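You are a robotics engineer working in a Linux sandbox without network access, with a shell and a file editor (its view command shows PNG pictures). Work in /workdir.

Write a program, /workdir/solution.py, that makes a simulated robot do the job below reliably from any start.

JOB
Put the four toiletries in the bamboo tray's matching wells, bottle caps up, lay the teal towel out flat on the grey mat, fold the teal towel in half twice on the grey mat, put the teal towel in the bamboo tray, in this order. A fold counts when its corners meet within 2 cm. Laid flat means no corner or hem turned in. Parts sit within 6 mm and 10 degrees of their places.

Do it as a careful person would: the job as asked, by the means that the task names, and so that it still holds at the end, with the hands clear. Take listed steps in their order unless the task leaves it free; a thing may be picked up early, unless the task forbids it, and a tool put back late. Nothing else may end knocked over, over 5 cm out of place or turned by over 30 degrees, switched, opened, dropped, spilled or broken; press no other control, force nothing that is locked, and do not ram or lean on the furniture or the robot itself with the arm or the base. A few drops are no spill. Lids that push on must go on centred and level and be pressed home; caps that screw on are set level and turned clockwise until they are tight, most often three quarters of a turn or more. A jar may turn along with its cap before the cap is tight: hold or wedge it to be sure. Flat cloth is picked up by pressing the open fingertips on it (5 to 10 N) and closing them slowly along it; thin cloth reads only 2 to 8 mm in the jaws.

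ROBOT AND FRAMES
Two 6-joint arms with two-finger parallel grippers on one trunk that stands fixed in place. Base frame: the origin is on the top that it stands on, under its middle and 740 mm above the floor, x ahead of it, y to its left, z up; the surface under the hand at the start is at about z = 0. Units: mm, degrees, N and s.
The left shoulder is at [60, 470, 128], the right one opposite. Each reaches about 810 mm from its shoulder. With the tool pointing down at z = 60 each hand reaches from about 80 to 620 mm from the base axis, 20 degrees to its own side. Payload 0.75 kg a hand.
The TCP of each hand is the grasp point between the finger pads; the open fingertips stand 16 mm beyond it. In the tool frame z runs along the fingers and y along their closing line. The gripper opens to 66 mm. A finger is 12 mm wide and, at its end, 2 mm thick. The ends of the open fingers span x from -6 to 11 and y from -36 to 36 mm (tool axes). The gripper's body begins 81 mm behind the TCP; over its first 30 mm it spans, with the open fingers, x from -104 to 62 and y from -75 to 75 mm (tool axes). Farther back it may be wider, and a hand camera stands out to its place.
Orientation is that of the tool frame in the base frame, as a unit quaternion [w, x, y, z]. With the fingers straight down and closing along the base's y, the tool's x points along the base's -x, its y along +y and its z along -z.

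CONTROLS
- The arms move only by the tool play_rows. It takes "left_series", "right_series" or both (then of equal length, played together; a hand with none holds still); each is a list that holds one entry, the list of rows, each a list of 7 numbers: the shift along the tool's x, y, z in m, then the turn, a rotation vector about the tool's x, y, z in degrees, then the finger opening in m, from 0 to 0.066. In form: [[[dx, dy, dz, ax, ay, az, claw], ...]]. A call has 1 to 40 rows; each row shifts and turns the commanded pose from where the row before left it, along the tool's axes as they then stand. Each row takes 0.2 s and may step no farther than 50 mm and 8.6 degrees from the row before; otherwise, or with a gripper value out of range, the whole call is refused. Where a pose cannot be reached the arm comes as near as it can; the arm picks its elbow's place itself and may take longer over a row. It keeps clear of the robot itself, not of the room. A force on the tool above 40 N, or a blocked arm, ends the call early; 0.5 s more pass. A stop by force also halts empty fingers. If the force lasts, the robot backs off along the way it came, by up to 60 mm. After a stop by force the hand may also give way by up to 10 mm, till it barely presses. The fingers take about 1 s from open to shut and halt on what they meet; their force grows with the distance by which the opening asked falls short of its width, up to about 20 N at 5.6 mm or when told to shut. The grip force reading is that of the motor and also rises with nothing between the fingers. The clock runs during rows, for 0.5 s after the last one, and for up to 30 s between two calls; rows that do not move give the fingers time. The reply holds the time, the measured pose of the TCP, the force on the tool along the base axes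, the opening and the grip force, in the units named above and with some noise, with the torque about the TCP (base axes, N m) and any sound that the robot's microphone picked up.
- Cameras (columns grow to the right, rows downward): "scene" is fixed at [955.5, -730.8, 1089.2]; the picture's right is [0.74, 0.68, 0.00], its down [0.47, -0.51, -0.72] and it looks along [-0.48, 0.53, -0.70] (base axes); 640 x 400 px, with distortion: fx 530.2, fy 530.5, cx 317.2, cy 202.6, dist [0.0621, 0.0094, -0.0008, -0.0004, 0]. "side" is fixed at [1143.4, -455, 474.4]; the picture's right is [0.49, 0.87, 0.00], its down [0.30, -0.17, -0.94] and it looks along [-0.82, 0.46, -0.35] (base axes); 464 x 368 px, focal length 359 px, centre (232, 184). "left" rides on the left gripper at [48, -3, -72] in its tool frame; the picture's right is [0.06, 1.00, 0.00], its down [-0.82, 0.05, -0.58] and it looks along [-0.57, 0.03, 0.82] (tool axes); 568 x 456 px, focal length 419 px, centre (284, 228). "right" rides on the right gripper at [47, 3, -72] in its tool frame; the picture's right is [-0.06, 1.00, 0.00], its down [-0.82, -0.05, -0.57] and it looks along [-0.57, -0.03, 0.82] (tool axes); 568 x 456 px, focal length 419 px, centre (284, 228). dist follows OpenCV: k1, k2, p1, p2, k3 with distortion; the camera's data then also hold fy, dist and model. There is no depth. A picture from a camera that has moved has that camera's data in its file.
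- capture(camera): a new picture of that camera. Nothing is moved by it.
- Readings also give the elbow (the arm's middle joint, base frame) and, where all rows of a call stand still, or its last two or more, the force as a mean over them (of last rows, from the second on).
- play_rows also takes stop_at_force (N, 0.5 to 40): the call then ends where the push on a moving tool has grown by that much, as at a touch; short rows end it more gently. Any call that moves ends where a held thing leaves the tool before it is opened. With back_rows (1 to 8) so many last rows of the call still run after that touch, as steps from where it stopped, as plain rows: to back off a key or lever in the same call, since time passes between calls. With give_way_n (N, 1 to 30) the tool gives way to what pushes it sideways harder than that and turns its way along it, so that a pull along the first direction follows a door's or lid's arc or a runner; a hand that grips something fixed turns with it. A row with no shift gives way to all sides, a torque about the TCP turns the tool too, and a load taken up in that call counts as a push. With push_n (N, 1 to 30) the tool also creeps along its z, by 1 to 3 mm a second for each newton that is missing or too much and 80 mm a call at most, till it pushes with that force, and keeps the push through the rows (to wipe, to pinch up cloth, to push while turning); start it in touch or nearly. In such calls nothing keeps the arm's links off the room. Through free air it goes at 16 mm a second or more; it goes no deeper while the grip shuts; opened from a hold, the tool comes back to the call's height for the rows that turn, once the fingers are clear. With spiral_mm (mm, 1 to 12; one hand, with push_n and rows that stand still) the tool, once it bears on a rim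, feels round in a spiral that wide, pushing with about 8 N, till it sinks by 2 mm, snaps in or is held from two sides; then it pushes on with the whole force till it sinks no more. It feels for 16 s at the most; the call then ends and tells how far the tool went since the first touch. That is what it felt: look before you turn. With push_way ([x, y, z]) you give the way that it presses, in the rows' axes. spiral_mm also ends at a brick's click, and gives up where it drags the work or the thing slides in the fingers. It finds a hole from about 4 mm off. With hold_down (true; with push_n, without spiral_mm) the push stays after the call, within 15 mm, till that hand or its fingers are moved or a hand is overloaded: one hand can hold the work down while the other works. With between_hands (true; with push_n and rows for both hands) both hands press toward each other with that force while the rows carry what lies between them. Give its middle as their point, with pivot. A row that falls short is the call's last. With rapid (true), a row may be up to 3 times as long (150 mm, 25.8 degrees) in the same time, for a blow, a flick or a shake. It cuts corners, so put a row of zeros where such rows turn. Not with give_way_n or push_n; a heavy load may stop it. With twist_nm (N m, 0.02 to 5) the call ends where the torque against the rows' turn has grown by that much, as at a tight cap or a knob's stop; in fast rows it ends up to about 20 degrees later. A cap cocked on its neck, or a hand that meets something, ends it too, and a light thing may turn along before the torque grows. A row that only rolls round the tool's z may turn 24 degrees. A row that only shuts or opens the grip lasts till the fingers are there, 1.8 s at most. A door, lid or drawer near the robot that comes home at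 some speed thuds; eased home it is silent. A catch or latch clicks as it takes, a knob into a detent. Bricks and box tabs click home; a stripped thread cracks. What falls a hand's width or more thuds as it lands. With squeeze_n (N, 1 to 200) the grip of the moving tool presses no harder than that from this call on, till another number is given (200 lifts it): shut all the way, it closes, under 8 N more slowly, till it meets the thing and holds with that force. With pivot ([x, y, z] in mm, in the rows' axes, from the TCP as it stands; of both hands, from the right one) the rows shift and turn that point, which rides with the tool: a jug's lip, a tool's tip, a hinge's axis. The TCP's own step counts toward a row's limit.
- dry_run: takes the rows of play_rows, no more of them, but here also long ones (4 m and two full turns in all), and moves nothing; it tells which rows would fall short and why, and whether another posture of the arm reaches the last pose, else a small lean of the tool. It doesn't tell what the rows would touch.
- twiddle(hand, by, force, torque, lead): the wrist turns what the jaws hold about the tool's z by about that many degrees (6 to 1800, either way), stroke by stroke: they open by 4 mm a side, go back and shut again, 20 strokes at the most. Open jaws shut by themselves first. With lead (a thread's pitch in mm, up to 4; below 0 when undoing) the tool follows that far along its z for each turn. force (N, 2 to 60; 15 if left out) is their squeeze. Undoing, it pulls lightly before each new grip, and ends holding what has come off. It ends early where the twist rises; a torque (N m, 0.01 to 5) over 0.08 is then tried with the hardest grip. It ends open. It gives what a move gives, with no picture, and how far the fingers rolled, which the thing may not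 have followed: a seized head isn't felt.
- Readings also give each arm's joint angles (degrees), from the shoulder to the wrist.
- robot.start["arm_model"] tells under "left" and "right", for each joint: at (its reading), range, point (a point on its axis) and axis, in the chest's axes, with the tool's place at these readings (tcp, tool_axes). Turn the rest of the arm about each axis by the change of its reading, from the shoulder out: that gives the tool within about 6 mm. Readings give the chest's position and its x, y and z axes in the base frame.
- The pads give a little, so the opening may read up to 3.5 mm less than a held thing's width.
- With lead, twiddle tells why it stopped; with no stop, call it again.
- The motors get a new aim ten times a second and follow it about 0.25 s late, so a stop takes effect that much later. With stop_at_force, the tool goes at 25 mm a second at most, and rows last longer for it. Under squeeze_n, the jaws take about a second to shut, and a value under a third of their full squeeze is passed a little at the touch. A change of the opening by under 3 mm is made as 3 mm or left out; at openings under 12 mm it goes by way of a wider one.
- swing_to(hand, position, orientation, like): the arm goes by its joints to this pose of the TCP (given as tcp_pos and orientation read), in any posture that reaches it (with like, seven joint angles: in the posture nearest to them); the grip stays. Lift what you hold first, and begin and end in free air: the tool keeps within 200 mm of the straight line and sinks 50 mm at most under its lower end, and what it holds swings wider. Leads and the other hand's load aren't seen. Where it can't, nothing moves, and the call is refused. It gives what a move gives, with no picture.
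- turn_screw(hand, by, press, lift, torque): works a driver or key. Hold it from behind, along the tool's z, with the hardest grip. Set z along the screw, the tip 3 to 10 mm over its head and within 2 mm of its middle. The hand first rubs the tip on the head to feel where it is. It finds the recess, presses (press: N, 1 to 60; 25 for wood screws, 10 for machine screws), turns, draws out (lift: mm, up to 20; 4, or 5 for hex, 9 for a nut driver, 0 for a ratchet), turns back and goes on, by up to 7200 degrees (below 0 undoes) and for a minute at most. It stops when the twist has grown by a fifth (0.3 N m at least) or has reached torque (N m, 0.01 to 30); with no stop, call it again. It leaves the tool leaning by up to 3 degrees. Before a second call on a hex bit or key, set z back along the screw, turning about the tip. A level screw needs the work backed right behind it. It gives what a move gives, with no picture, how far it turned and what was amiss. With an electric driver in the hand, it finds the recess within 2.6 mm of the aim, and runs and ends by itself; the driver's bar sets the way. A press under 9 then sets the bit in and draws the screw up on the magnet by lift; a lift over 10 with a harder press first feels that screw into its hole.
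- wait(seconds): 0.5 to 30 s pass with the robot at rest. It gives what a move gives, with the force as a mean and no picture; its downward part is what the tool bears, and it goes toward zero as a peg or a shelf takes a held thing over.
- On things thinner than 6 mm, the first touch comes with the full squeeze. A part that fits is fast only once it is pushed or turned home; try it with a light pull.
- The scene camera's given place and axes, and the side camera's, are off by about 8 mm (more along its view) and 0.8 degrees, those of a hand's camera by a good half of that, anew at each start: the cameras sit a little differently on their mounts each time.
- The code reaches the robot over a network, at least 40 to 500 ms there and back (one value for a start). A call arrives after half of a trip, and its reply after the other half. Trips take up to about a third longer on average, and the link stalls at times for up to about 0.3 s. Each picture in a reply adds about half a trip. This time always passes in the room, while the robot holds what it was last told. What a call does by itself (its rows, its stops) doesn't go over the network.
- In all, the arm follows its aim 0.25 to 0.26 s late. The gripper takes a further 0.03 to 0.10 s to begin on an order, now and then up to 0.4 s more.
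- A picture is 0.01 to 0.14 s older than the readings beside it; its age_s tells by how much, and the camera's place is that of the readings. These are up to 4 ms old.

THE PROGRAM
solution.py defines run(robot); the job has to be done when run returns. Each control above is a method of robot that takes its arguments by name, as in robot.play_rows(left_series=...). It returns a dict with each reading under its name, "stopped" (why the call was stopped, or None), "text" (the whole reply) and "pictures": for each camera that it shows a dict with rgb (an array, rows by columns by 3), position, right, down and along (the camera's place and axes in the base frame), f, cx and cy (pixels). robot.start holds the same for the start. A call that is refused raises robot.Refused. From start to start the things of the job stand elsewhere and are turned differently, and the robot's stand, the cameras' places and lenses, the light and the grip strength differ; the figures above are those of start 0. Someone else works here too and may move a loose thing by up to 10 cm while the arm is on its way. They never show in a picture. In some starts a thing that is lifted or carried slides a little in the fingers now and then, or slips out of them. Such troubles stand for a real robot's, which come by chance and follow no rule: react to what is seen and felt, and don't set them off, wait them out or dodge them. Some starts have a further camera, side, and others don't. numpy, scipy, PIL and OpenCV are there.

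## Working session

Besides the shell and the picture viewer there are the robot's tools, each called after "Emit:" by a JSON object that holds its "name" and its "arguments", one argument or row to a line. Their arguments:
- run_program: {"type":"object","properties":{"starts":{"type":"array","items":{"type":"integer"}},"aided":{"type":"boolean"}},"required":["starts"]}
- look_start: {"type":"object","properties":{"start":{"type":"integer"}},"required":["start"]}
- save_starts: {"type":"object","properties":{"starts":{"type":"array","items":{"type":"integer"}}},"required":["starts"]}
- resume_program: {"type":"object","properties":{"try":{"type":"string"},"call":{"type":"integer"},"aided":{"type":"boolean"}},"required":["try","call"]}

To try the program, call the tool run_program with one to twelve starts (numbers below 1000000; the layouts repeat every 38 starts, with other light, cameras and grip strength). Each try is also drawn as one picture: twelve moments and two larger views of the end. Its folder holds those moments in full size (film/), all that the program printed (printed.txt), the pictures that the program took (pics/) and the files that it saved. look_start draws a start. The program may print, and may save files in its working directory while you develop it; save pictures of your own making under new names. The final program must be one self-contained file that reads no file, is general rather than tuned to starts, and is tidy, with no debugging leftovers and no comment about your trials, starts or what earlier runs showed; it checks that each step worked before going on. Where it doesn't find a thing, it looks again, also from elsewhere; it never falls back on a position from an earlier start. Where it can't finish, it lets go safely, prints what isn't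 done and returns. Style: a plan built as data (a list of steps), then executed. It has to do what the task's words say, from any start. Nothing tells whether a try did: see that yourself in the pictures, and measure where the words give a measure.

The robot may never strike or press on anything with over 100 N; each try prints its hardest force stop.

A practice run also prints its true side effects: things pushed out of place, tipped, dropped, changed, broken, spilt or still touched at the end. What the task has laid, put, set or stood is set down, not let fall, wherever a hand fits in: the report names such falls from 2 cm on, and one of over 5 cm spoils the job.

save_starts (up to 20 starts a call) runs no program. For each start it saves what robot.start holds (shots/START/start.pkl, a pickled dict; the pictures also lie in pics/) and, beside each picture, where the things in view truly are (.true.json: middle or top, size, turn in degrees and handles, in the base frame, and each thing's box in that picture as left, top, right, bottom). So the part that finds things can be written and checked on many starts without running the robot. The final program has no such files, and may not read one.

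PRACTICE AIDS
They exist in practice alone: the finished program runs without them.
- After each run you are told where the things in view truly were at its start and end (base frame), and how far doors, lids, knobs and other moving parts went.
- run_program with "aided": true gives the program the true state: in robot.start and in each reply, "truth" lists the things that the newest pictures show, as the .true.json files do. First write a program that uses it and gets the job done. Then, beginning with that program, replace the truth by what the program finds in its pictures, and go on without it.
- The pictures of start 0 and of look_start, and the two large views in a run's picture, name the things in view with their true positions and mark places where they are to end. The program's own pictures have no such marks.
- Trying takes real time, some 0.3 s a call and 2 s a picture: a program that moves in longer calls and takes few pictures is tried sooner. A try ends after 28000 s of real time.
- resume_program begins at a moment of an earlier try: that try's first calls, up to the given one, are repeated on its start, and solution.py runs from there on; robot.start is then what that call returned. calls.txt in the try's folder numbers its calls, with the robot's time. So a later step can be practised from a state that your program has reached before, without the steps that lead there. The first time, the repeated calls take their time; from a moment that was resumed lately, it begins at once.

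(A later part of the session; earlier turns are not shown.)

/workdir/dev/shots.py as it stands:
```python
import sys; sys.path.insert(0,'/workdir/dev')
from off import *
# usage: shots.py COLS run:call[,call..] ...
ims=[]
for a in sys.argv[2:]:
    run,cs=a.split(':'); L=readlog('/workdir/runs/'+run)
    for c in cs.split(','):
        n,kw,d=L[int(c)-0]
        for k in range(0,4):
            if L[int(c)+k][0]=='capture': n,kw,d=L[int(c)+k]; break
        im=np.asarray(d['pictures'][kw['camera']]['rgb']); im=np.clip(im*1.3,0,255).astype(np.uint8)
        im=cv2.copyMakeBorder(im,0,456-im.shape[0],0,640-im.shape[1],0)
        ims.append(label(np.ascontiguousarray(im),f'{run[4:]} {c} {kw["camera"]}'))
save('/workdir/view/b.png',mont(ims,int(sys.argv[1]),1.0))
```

```bash
cd /workdir; for r in 1002 1003; do echo == $r; grep -v "cand\|hold \[\|\] tray\|lined\|entered\|\] at \[" runs/043_start$r/dbg.txt | cut -c1-250; done
```

```text
== 1002
[33 51s] follow [-0.   0.1] 598
[33 51s] choose into_well soap [549.  264.1  11. ] [-0.   0.3 -1. ] -70
[35 57s] close soap [ 0.3 -0.3 -0.1] 1.0
[39 65s] grip 44.9 46.0
[53 87s] follow [ 0.5 -0.1] 29
[53 87s] seated [-0.8 -1.5  0.6] [ 0.1  0.1 -0.6] 0.78
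[53 87s] RECOVERED
[53 87s] choose into_well toothpaste [513.1 335.8  38.1] [ 0.1  0.4 -0.9] -60
[55 91s] close toothpaste [ 0.8 -0.1 -0.4] 0.89
[59 99s] grip 18.5 20.37
[103 164s] FAILED the toothpaste does not go into its well
[113 180s] follow [ 0.3 -2.2] 450
[125 204s] follow [0.2 0.2] 1151
[125 204s] found soap [423. 257.  27.] 1.0 True shampoo [571. 343.  39.] 1.0 False shampoo [542. 423.  39.] 1.0 False toothpaste [388. 107.  36.] 1.0 False
[125 204s] choose into_well toothpaste [387.5 107.2  36.9] [ 0.  0. -1.] -75
[127 212s] close toothpaste [-0.8  0.4  0.8] 0.9
[131 220s] grip 18.5 20.03
[145 240s] follow [ 0.4 -0.4] 174
[145 240s] seated [0.2 0.5 0.2] [-0.1  0.  -0.6] 0.93
[145 240s] RECOVERED
[145 240s] SCENARIO [np.float64(565.6766444724246), 170]
[151 252s] grip 28.1 30.21
[168 286s] follow [-0.5  0.1] 393
[180 311s] follow [0.1 0.3] 879
[180 311s] found soap [423. 257.  27.] 1.0 True toothpaste [349. 259.  43.] 1.0 True shampoo [542. 423.  39.] 1.0 False shampoo [387. 111.  14.] 0.0 False
[180 311s] plain grasps there 10
[182 323s] close shampoo [-0.3  0.2  1.4] 0.8
[186 332s] grip 28.1 30.0
[194 350s] staged [('boxe', [422.0, 255.0, 27.0], 0), ('toot', [348.0, 258.0, 44.0], 0), ('litt', [565.0, 166.0, 15.0], 90), ('litt', [540.0, 421.0, 39.0], 0), ('bamb', [338.0, 358.0, 12.0], 0)]
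[204 364s] follow [-0.3 -0.1] 393
[216 389s] follow [0.2 0.1] 890
[216 389s] found soap [423. 257.  27.] 1.0 True toothpaste [349. 259.  43.] 1.0 True shampoo [542. 423.  39.] 1.0 False shampoo [567. 168.  15.] 0.0 False
[216 389s] choose stood_up shampoo [570.6 175.1   8.8] [-0.2 -0.4 -0.9] -69
[218 398s] close shampoo [-1.  -0.6  0.3] 0.85
[222 407s] grip 28.6 30.0
[229 422s] choose into_well shampoo [456.2 141.   32. ] [ 0.  0. -1.] -70
[231 426s] close shampoo [-2.6  0.8  0. ] 1.0
[235 434s] grip 28.3 30.0
[249 455s] follow [-0.  -0.3] 137
[249 455s] seated [-0.1 -1.8  0.2] [-1.2  0.1  0. ] 1.0
[249 455s] RECOVERED
[250 455s] after [('boxe', [422.0, 255.0, 27.0], 0), ('toot', [348.0, 258.0, 44.0], 0), ('litt', [236.0, 256.0, 45.0], 0), ('litt', [540.0, 421.0, 39.0], 0), ('bamb', [338.0, 358.0, 12.0], 0)]
[250 455s] SCENARIO [np.float64(498.6374617089897), np.float64(421.69019702539293)]
[252 460s] close shampoo [ 0.   0.  -0.5] 1.0
[256 468s] grip 28.3 30.06
[273 499s] follow [-0.2 -0. ] 344
[285 523s] follow [0.1 0.2] 746
[285 523s] found shampoo [237. 258.  45.] 1.0 True soap [423. 257.  27.] 1.0 True toothpaste [349. 259.  43.] 1.0 True shampoo [386. 111.  14.] 0.0 False
[285 523s] plain grasps there 0
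[287 532s] close shampoo [-0.7 -0.6  0.6] 1.0
[291 541s] grip 28.1 30.0
[299 556s] staged [('boxe', [421.0, 256.0, 27.0], 0), ('toot', [347.0, 257.0, 44.0], 0), ('litt', [235.0, 255.0, 45.0], 0), ('litt', [491.0, 421.0, 15.0], 90), ('bamb', [337.0, 358.0, 12.0], 0)]
[309 572s] follow [-1.4 -0.4] 305
[321 596s] follow [0.1 0.2] 729
[321 596s] found shampoo [236. 257.  45.] 1.0 True soap [422. 257.  27.] 1.0 True toothpaste [348. 259.  43.] 1.0 True shampoo [492. 422.  15.] -0.0 False
[321 596s] choose worked_free shampoo [497.6 414.5  24. ] [-0.4  0.6 -0.7] 35
[323 612s] close shampoo [-0.4  0.4 -0.4] 0.86
[327 620s] grip 0.0 30.59
[327 620s] FAILED the fingers did not close on the shampoo
[340 643s] follow [-0.1 -0. ] 305
[352 667s] follow [0.1 0.1] 760
[352 667s] found shampoo [236. 257.  45.] 1.0 True soap [422. 257.  27.] 1.0 True toothpaste [348. 259.  43.] 1.0 True shampoo [489. 422.  13.] 0.0 False
[352 667s] FAILED the hand finds no hold on the shampoo
[362 686s] follow [-0.2 -0.1] 293
[374 711s] follow [0.2 0.2] 755
[374 711s] found shampoo [236. 257.  45.] 1.0 True soap [422. 257.  27.] 1.0 True toothpaste [348. 259.  43.] 1.0 True shampoo [489. 422.  11.] 0.0 False
[374 711s] FAILED the hand finds no hold on the shampoo
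[384 730s] follow [-0.1 -0. ] 297
[396 755s] follow [0.3 0.2] 763
[396 755s] found shampoo [236. 257.  45.] 1.0 True soap [423. 257.  27.] 1.0 True toothpaste [348. 259.  43.] 1.0 True shampoo [488. 422.  14.] 0.0 False
[396 755s] choose moved_aside shampoo [488.3 414.3   6.5] [-0.  0. -1.] -10
[398 770s] close shampoo [ 0.3  0.5 -0.2] 1.0
[402 787s] grip 34.2 30.0
[419 821s] follow [-0.1  7.9] 3
[420 821s] follow [1.9 0.2] 135
[432 847s] follow [0.  0.2] 677
[432 847s] FAILED not found: shampoo
[442 867s] follow [-0.3 -0. ] 320
[454 892s] follow [ 0.3 -0. ] 650
[454 892s] found soap [314.  35.  27.] 1.0 True toothpaste [252.  76.  43.] 1.0 True shampoo [155. 133.  45.] 1.0 True shampoo [460. 139.  15.] 0.0 False
[454 892s] FAILED the hand finds no hold on the shampoo
[464 917s] follow [-0.5  0.1] 295
[476 942s] follow [0.5 0. ] 642
[476 942s] found soap [314.  35.  27.] 1.0 True toothpaste [252.  76.  43.] 1.0 True shampoo [155. 133.  45.] 1.0 True shampoo [460. 139.  16.] 0.0 False
[476 942s] FAILED the hand finds no hold on the shampoo
[476 942s] NOT RECOVERED
[477 942s] after [('boxe', [313.0, 34.0, 27.0], 0), ('toot', [251.0, 74.0, 44.0], 0), ('litt', [154.0, 131.0, 45.0], 0), ('litt', [459.0, 138.0, 15.0], 90), ('bamb', [296.0, 165.0, 12.0], 0)]
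== 1003
[33 42s] follow [0.2 0.2] 580
[33 42s] choose into_well soap [554.8 246.9  11.2] [ 0. -0. -1.] -79
[35 47s] close soap [-0.3 -0.2 -0. ] 1.0
[39 54s] grip 45.0 46.0
[53 69s] follow [-0.3  0. ] 19
[53 69s] seated [-1.   0.4  2.7] [ 0.1 -0.   0. ] 0.95
[53 69s] RECOVERED
[53 69s] choose into_well toothpaste [530.8 378.2  38.3] [-0.  0. -1.] -69
[55 73s] close toothpaste [ 0.3  0.7 -0.7] 0.97
[59 79s] grip 18.5 20.44
[73 97s] follow [-0.3  0.5] 64
[73 97s] seated [-0.6 -0.7 -1. ] [0.1 0.1 0.2] 0.94
[73 97s] RECOVERED
[73 97s] SCENARIO [np.float64(491.4097743551108), np.float64(380.6730806680363)]
[75 102s] close shampoo [-0.2 -0.1 -0.4] 1.0
[79 109s] grip 28.2 30.92
[96 135s] follow [ 0.4 -0.7] 377
[108 157s] follow [-0.1 -0.2] 816
[108 157s] found soap [419. 260.  27.] 1.0 True toothpaste [343. 259.  44.] 1.0 True shampoo [536. 575.  40.] 1.0 False shampoo [381. 111.  15.] 0.0 False
[108 157s] plain grasps there 0
[110 168s] close shampoo [ 0.1 -0.3 -0.5] 0.88
[114 176s] grip 28.2 30.0
[123 193s] staged [('boxe', [419.0, 260.0, 27.0], 0), ('toot', [343.0, 258.0, 44.0], 0), ('litt', [541.0, 574.0, 39.0], 0), ('litt', [488.0, 378.0, 15.0], 90), ('bamb', [333.0, 359.0, 12.0], 0)]
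[133 207s] follow [-5.  -0.4] 352
[145 228s] follow [-0.1 -0.2] 812
[145 228s] found soap [415. 261.  27.] 1.0 True toothpaste [339. 259.  44.] 1.0 True shampoo [536. 575.  39.] 1.0 False shampoo [483. 379.  14.] 0.0 False
[145 228s] choose worked_free shampoo [488.7 387.3  23.8] [-0.4 -0.6 -0.7] 33
[147 244s] close shampoo [0.2 0.1 0.3] 0.88
[151 250s] grip 0.0 30.18
[151 250s] FAILED the fingers did not close on the shampoo
[164 269s] follow [0.2 0.3] 345
[176 290s] follow [-0.2 -0.2] 836
[176 290s] found soap [415. 261.  27.] 1.0 True toothpaste [339. 258.  44.] 1.0 True shampoo [536. 576.  39.] 1.0 False shampoo [486. 380.  14.] 0.0 False
[176 290s] FAILED the hand finds no hold on the shampoo
[186 308s] follow [0.3 0.2] 362
[198 329s] follow [-0.3 -0.2] 820
[198 329s] found soap [416. 261.  27.] 1.0 True toothpaste [339. 259.  44.] 1.0 True shampoo [536. 576.  39.] 1.0 False shampoo [486. 380.  14.] 0.0 False
[198 329s] FAILED the hand finds no hold on the shampoo
[208 346s] follow [-0.   0.1] 362
[220 367s] follow [-0. -0.] 831
[220 367s] found soap [416. 260.  27.] 1.0 True toothpaste [340. 258.  43.] 1.0 True shampoo [536. 575.  40.] 1.0 False shampoo [486. 380.  15.] 0.0 False
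[220 367s] FAILED the hand finds no hold on the shampoo
[230 385s] follow [0.  0.2] 364
[242 406s] follow [-0.  -0.2] 818
[242 406s] found soap [415. 261.  27.] 1.0 True toothpaste [340. 259.  43.] 1.0 True shampoo [536. 576.  39.] 1.0 False shampoo [485. 380.  15.] 0.0 False
[242 406s] choose worked_free shampoo [490.2 387.7  24.3] [-0.4 -0.6 -0.7] 31
[244 422s] close shampoo [ 0.4 -0.  -0.8] 0.9
[248 428s] grip 23.2 30.43
[248 428s] FAILED the fingers did not close on the shampoo
[261 446s] follow [0.2 0.3] 365
[273 467s] follow [-0.2 -0.3] 816
[273 467s] found soap [415. 261.  27.] 1.0 True toothpaste [339. 259.  44.] 1.0 True shampoo [536. 575.  40.] 1.0 False shampoo [485. 380.  15.] 0.0 False
[273 467s] FAILED the hand finds no hold on the shampoo
[283 484s] follow [0.3 0. ] 361
[295 505s] follow [-0.2 -0.1] 809
[295 505s] found soap [415. 260.  27.] 1.0 True toothpaste [339. 258.  44.] 1.0 True shampoo [536. 575.  40.] 1.0 False shampoo [486. 379.  14.] 0.0 False
[295 505s] FAILED the hand finds no hold on the shampoo
[295 505s] NOT RECOVERED
[296 505s] after [('boxe', [419.0, 260.0, 27.0], 0), ('toot', [343.0, 258.0, 44.0], 0), ('litt', [541.0, 574.0, 39.0], 0), ('litt', [489.0, 378.0, 15.0], 90), ('bamb', [333.0, 359.0, 12.0], 0)]
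[306 523s] follow [0.1 0.2] 360
[318 544s] follow [-0.1 -0.1] 814
[318 544s] found soap [415. 261.  27.] 1.0 True toothpaste [340. 259.  43.] 1.0 True shampoo [536. 575.  40.] 1.0 False shampoo [485. 379.  14.] 0.0 False
[318 544s] SCENARIO [np.float64(424.4097743551108), np.float64(592.6730806680363)]
[324 562s] grip 28.2 30.02
[341 591s] follow [0.1 0.1] 362
[353 612s] follow [-0.2 -0.2] 810
[353 612s] found soap [416. 260.  27.] 1.0 True toothpaste [339. 258.  43.] 1.0 True shampoo [485. 380.  15.] 0.0 False shampoo [381. 110.  16.] 0.0 False
[353 612s] plain grasps there 0
[353 612s] STAGING FAILED Failed('cannot stage')
[363 631s] follow [-0.   0.3] 362
[375 653s] follow [-0.1 -0.2] 829
[375 653s] found soap [415. 261.  27.] 1.0 True toothpaste [340. 259.  43.] 1.0 True shampoo [485. 380.  14.] 0.0 False shampoo [381. 110.  14.] 0.0 False
[375 653s] choose stood_up shampoo [379.  102.6   8.4] [ 0.1  0.4 -0.9] -69
[377 666s] close shampoo [-0.   0.6  1.3] 0.82
[381 674s] grip 28.2 30.0
[388 688s] FAILED the hand finds no hold on the shampoo
[398 702s] follow [0.3 0.2] 362
[410 723s] follow [-0.1 -0.2] 826
[410 723s] found soap [416. 261.  27.] 1.0 True toothpaste [340. 259.  43.] 1.0 True shampoo [384. 111.  39.] 1.0 False shampoo [485. 380.  15.] 0.0 False
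[410 723s] FAILED the hand finds no hold on the shampoo
[420 740s] follow [-0.2  0. ] 362
[432 761s] follow [-0.  -0.1] 815
[432 761s] found soap [415. 260.  27.] 1.0 True toothpaste [340. 259.  43.] 1.0 True shampoo [384. 111.  39.] 1.0 False shampoo [486. 380.  13.] 0.0 False
[432 761s] FAILED the hand finds no hold on the shampoo
[442 778s] follow [0.1 0.3] 361
[454 799s] follow [-0.1 -0.2] 817
[454 799s] found soap [415. 261.  27.] 1.0 True toothpaste [339. 259.  44.] 1.0 True shampoo [384. 111.  39.] 1.0 False shampoo [485. 380.  14.] 0.0 False
[454 799s] FAILED the hand finds no hold on the shampoo
[464 815s] follow [0.2 0. ] 358
[476 836s] follow [-0.1 -0.1] 823
[476 836s] found soap [416. 260.  27.] 1.0 True toothpaste [340. 259.  43.] 1.0 True shampoo [384. 111.  39.] 1.0 False shampoo [485. 380.  15.] 0.0 False
[476 836s] choose worked_free shampoo [489.7 387.8  24. ] [-0.4 -0.6 -0.7] 33
[478 851s] close shampoo [ 0.2 -0.1 -0.7] 0.88
[482 858s] grip 27.2 30.36
[500 892s] follow [ 0.1 -0. ] 380
[512 913s] follow [-0.3 -0.1] 810
[512 913s] found soap [415. 260.  27.] 1.0 True toothpaste [339. 258.  44.] 1.0 True shampoo [383. 112.  40.] 1.0 False shampoo [315. 108.  16.] -0.0 False
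[512 913s] choose stood_up shampoo [307.9 103.7  10.1] [ 0.3  0.2 -0.9] -66
[514 925s] close shampoo [ 0.6 -0.3 -0.5] 0.83
[518 933s] grip 28.2 30.0
[525 949s] NOT RECOVERED
[526 949s] after [('boxe', [419.0, 260.0, 27.0], 0), ('toot', [343.0, 258.0, 44.0], 0), ('litt', [386.0, 111.0, 39.0], 0), ('litt', [315.0, 109.0, 39.0], 0), ('bamb', [333.0, 359.0, 12.0], 0)]
```

View /workdir/runs/043_start1002/film.png

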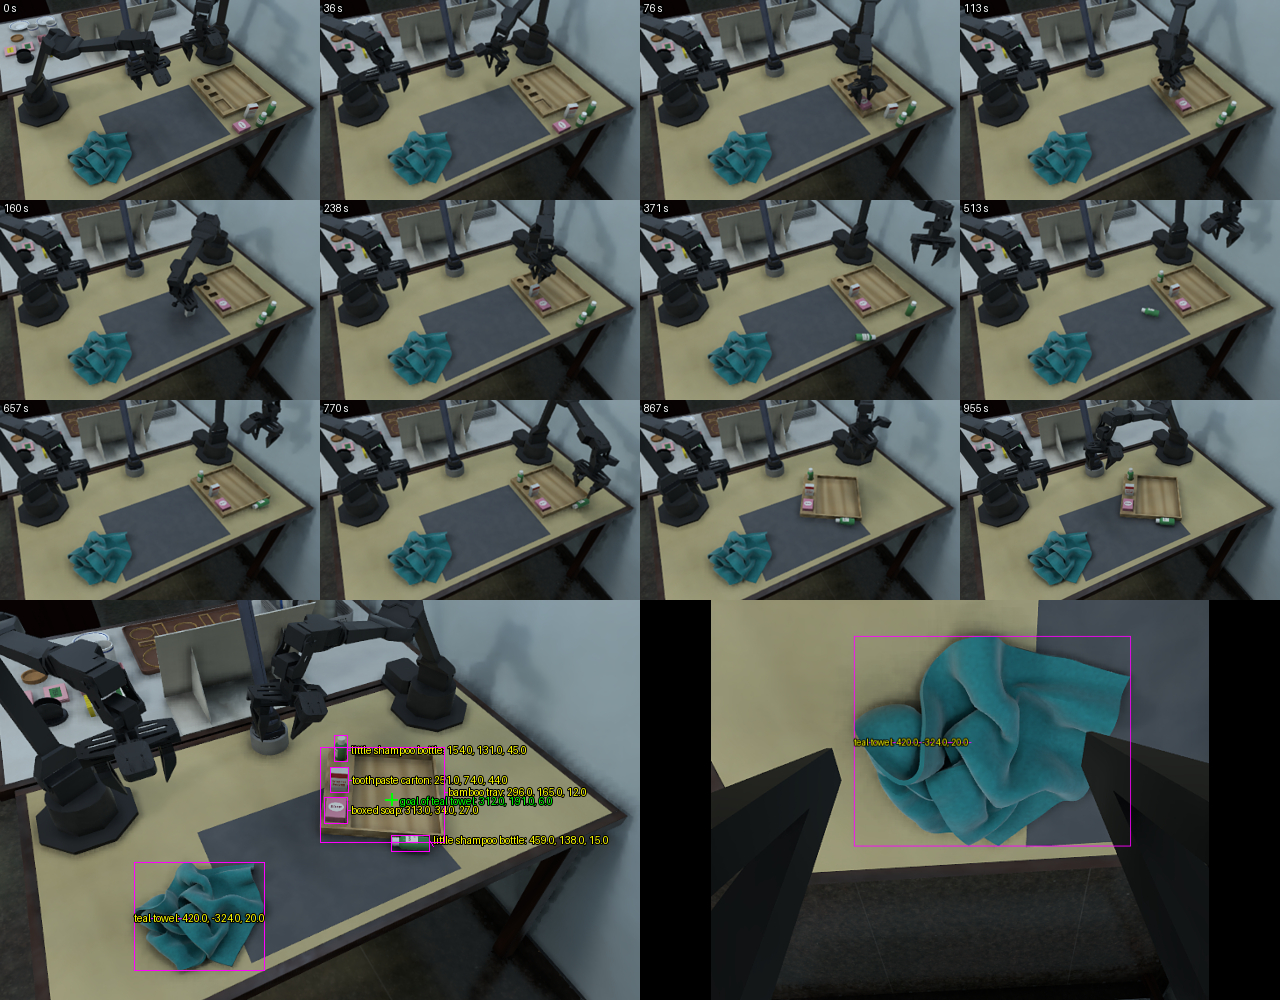

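```bash
cd /workdir; for r in 1005 1008; do echo == $r; grep -v "cand\|hold \[\|\] tray\|lined\|entered\|\] at \[\|follow\|found" runs/043_start$r/dbg.txt | cut -c1-250; done; echo; awk -F'[][ ]' '$2>=53 && $2<=103' runs/043_start1002/dbg.txt | cut -c1-200
```

```text
== 1005
[33 49s] choose into_well soap [574.6 164.1  11.3] [ 0.1 -0.1 -1. ] -59
[35 57s] close soap [0.1 0.4 0.2] 1.0
[39 65s] grip 45.1 46.0
[53 82s] seated [-0.8  0.8  0.8] [ 0.1  0.3 -0.1] 0.88
[53 82s] RECOVERED
[53 82s] choose into_well toothpaste [599.7 325.2  38.6] [-0.  0. -1.] -65
[55 85s] close toothpaste [ 0.2  0.7 -0. ] 0.98
[59 93s] grip 18.5 20.15
[73 113s] seated [-0.2  0.4 -0.3] [ 0.1  0.  -0.5] 0.94
[73 113s] RECOVERED
[73 113s] SCENARIO [np.float64(615.6286009671346), 170]
[79 125s] grip 28.1 30.11
[108 180s] plain grasps there 0
[108 180s] STAGING FAILED Failed('cannot stage')
[130 225s] choose stood_up shampoo [432.1  50.    9.2] [ 0.4  0.2 -0.9] -68
[132 238s] close shampoo [ 0.9 -0.3  0.4] 0.83
[136 247s] grip 28.6 30.0
[143 262s] choose into_well shampoo [436.  -21.3  32. ] [-0.  -0.3 -1. ] -57
[145 265s] close shampoo [ 0.9  1.2 -0.1] 1.0
[149 273s] grip 28.3 30.0
[163 292s] seated [0.9 0.7 0.5] [ 1.1  0.2 -0.2] 1.0
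[163 292s] RECOVERED
[164 292s] after [('boxe', [472.0, 209.0, 27.0], 0), ('toot', [397.0, 209.0, 44.0], 0), ('litt', [593.0, 430.0, 39.0], 0), ('litt', [287.0, 208.0, 45.0], 0), ('bamb', [388.0, 310.0, 12.0], 0)]
[164 292s] SCENARIO [np.float64(549.6316278509355), np.float64(369.2350487017716)]
[170 308s] grip 28.1 30.19
[199 364s] plain grasps there 0
[201 373s] close shampoo [ 0.3 -0.5 -0.6] 1.0
[205 381s] grip 28.1 30.0
[213 396s] staged [('boxe', [472.0, 209.0, 27.0], 0), ('toot', [396.0, 209.0, 44.0], 0), ('litt', [545.0, 370.0, 15.0], 90), ('litt', [286.0, 208.0, 45.0], 0), ('bamb', [388.0, 310.0, 12.0], 0)]
[235 434s] choose worked_free shampoo [546.  360.   11.8] [-0.4 -0.2 -0.9] 35
[237 449s] close shampoo [ 0.1  0.6 -0.4] 0.99
[241 458s] grip 27.8 30.03
[270 510s] choose stood_up shampoo [499.   81.3   9.8] [ 0.3  0.3 -0.9] -59
[272 520s] close shampoo [ 0.1 -1.3  0.7] 0.92
[276 529s] grip 28.3 30.55
[283 545s] choose into_well shampoo [506.6  88.3  32. ] [ 0.1  0.  -1. ] -69
[285 549s] close shampoo [ 2.2 -3.3  0.2] 1.0
[289 556s] grip 28.3 30.0
[303 576s] seated [ 1.4  1.1 -0.3] [ 0.2 -0.7 -0.3] 1.0
[303 576s] RECOVERED
[304 576s] after [('boxe', [472.0, 209.0, 27.0], 0), ('toot', [396.0, 209.0, 44.0], 0), ('litt', [343.0, 209.0, 45.0], 0), ('litt', [286.0, 208.0, 45.0], 0), ('bamb', [388.0, 310.0, 12.0], 0)]
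== 1008
[33 44s] choose into_well soap [572.  207.6  10.8] [ 0. -0. -1.] -46
[35 49s] close soap [ 0.9 -0.2 -0.2] 1.0
[39 56s] grip 45.0 46.01
[53 75s] seated [-0.6 -0.4 -0. ] [ 0.2  0.1 -0.1] 0.9
[53 75s] RECOVERED
[53 75s] choose into_well toothpaste [577.  287.3  37.7] [-0. -0. -1.] -71
[55 78s] close toothpaste [ 0.5 -0.2 -0.6] 0.94
[59 85s] grip 18.6 20.34
[73 103s] seated [ 0.1  1.  -0.5] [0.1 0.1 0. ] 0.99
[73 103s] RECOVERED
[73 103s] SCENARIO [np.float64(617.3476162406193), 170]
[79 114s] grip 28.2 30.18
[108 168s] plain grasps there 0
[110 179s] close shampoo [0.9 0.4 1.2] 0.79
[114 187s] grip 28.2 30.0
[122 204s] staged [('boxe', [472.0, 208.0, 27.0], 0), ('toot', [397.0, 210.0, 44.0], 0), ('litt', [617.0, 169.0, 15.0], 90), ('litt', [561.0, 483.0, 39.0], 0), ('bamb', [388.0, 310.0, 12.0], 0)]
[144 240s] choose worked_free shampoo [625.1 173.3  10.2] [ 0.3 -0.2 -0.9] -3
[146 254s] close shampoo [ 0.3 -0.9  1. ] 0.8
[150 263s] grip 28.2 30.18
[179 311s] choose stood_up shampoo [510.8  97.    8.8] [-0.2 -0.4 -0.9] -57
[181 321s] close shampoo [ 0.2 -0.3  1.2] 0.83
[185 329s] grip 28.2 30.0
[192 343s] choose into_well shampoo [508.3  87.8  32. ] [-0.  -0.1 -1. ] -66
[194 349s] close shampoo [ 2.6 -2.5 -0.1] 1.0
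[198 356s] grip 28.3 30.0
[212 375s] seated [-0.  -1.2 -0.6] [-0.5 -0.1 -0.2] 1.0
[212 375s] RECOVERED
[213 375s] after [('boxe', [472.0, 208.0, 27.0], 0), ('toot', [397.0, 210.0, 44.0], 0), ('litt', [286.0, 208.0, 45.0], 0), ('litt', [561.0, 483.0, 39.0], 0), ('bamb', [388.0, 310.0, 12.0], 0)]
[213 375s] SCENARIO [np.float64(551.2653436175343), np.float64(368.6386023258688)]
[219 387s] grip 28.2 30.09
[248 440s] plain grasps there 0
[250 448s] close shampoo [ 0.1 -0.4 -0.2] 1.0
[254 456s] grip 28.2 30.0
[262 470s] staged [('boxe', [472.0, 208.0, 27.0], 0), ('toot', [397.0, 210.0, 44.0], 0), ('litt', [286.0, 208.0, 45.0], 0), ('litt', [548.0, 373.0, 15.0], 90), ('bamb', [388.0, 310.0, 12.0], 0)]
[284 506s] choose worked_free shampoo [551.6 362.8   5.2] [-0.2 -0.  -1. ] 20
[286 520s] close shampoo [ 0.   0.4 -0.1] 0.99
[290 528s] grip 27.8 30.1
[319 576s] choose stood_up shampoo [360.2  57.8  10.4] [ 0.5  0.3 -0.8] -66
[325 593s] grip 28.2 30.0
[332 610s] choose into_well shampoo [368.2  58.6  32. ] [ 0.  0. -1.] -77
[334 613s] close shampoo [-1.2  0.5 -0.3] 1.0
[338 620s] grip 28.2 30.0
[352 638s] seated [ 1.3 -0.1 -0.7] [ 0.1 -0.8 -0.3] 1.0
[352 638s] RECOVERED
[353 638s] after [('boxe', [472.0, 208.0, 27.0], 0), ('toot', [397.0, 210.0, 44.0], 0), ('litt', [286.0, 208.0, 45.0], 0), ('litt', [343.0, 208.0, 45.0], 0), ('bamb', [388.0, 310.0, 12.0], 0)]

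[53 87s] follow [ 0.5 -0.1] 29
[53 87s] seated [-0.8 -1.5  0.6] [ 0.1  0.1 -0.6] 0.78
[53 87s] RECOVERED
[53 87s] choose into_well toothpaste [513.1 335.8  38.1] [ 0.1  0.4 -0.9] -60
[55 91s] close toothpaste [ 0.8 -0.1 -0.4] 0.89
[58 98s] at [-0.9 -0.4 -0.1]
[59 99s] grip 18.5 20.37
[61 103s] hold [-0.   0.   0.9] [ 0.1  0.6 -0.1] 0.6
[61 103s] tray [ 0.2 -0.8  0.1]
[63 106s] hold [-1.2  0.1  0. ] [-0.1 -1.2  0.1] 0.59
[63 106s] tray [ 0.2 -0.3 -0.1]
[66 111s] lined [ 0.6 -0.7  0.1]
[68 113s] hold [ 2.5  0.4 -1. ] [-0.4  3.5  0.2] 0.66
[68 113s] entered [ 1.1 -2.5  6.5]
[70 115s] hold [ 0.3 -0.1 -0.4] [0.1 0.7 0. ] 0.57
[70 115s] tray [ 0.3 -0.2 -0.2]
[72 118s] hold [-0.1 -0.1  0.3] [ 0.1 -0.3  0.2] 0.62
[72 118s] tray [-0.  -0.2 -0.2]
[75 122s] lined [-0.6  1.1 -1.9]
[77 124s] hold [-3.  -0.1 -6.5] [ 0.1  0.4 -0. ] 0.78
[77 124s] entered [-0.3 -0.2  7.7]
[79 127s] hold [2.9 0.1 6.8] [-0.1 -0.8 -0.1] 0.64
[79 127s] tray [ 0.3 -0.5 -0.1]
[81 129s] hold [-0.  0.  0.] [-0.1 -0.1 -0.1] 0.62
[81 129s] tray [ 0.2 -0.2  0. ]
[84 134s] lined [-0.5  0.5  0.2]
[86 136s] hold [ -8.6  -0.1 -16.8] [-0.  -0.1 -0. ] 0.64
[86 136s] entered [ 0.1 -0.  19.8]
[88 139s] hold [-0.1 -0.   0. ] [ 0.  -0.1 -0. ] 0.64
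[88 139s] tray [ 0.2 -0.7 -0.1]
[90 142s] hold [ 0.1 -0.  -0. ] [ 0.   0.2 -0. ] 0.64
[90 142s] tray [ 0.3 -0.1  0.2]
[93 147s] lined [-0.   0.2  0.3]
[95 149s] hold [1.1 0.1 2.7] [-0.1  0.1  0. ] 0.75
[95 149s] entered [0.5 0.6 4.7]
[98 154s] hold [ 6.5  0.1 13.9] [-0.1 -0.9 -0.1] 0.82
[103 164s] FAILED the toothpaste does not go into its well
```

```bash
cd /workdir; python3 dev/shots.py 3 043_start1002:61,66,68,77,86,95 && echo ok; grep -h "does not go into" runs/0[234]*/printed.txt | wc -l; grep -l "does not go into" runs/0[234]*/printed.txt; grep -h "choose into_well toothpaste" runs/03[59]*/dbg.txt runs/029*/dbg.txt | cut -d']' -f3- | sort | uniq -c | sort -k1 -n | awk '{print}' | grep -v "\[ *-\?0\. *-\?0\. *-1\.\]" | head -30
```

```text
ok
0
      1  [ 0.1  0.4 -0.9] -60
      1  [ 0.1 -0.  -1. ] -64
      2  [ 0.1  0.1 -1. ] -58
```

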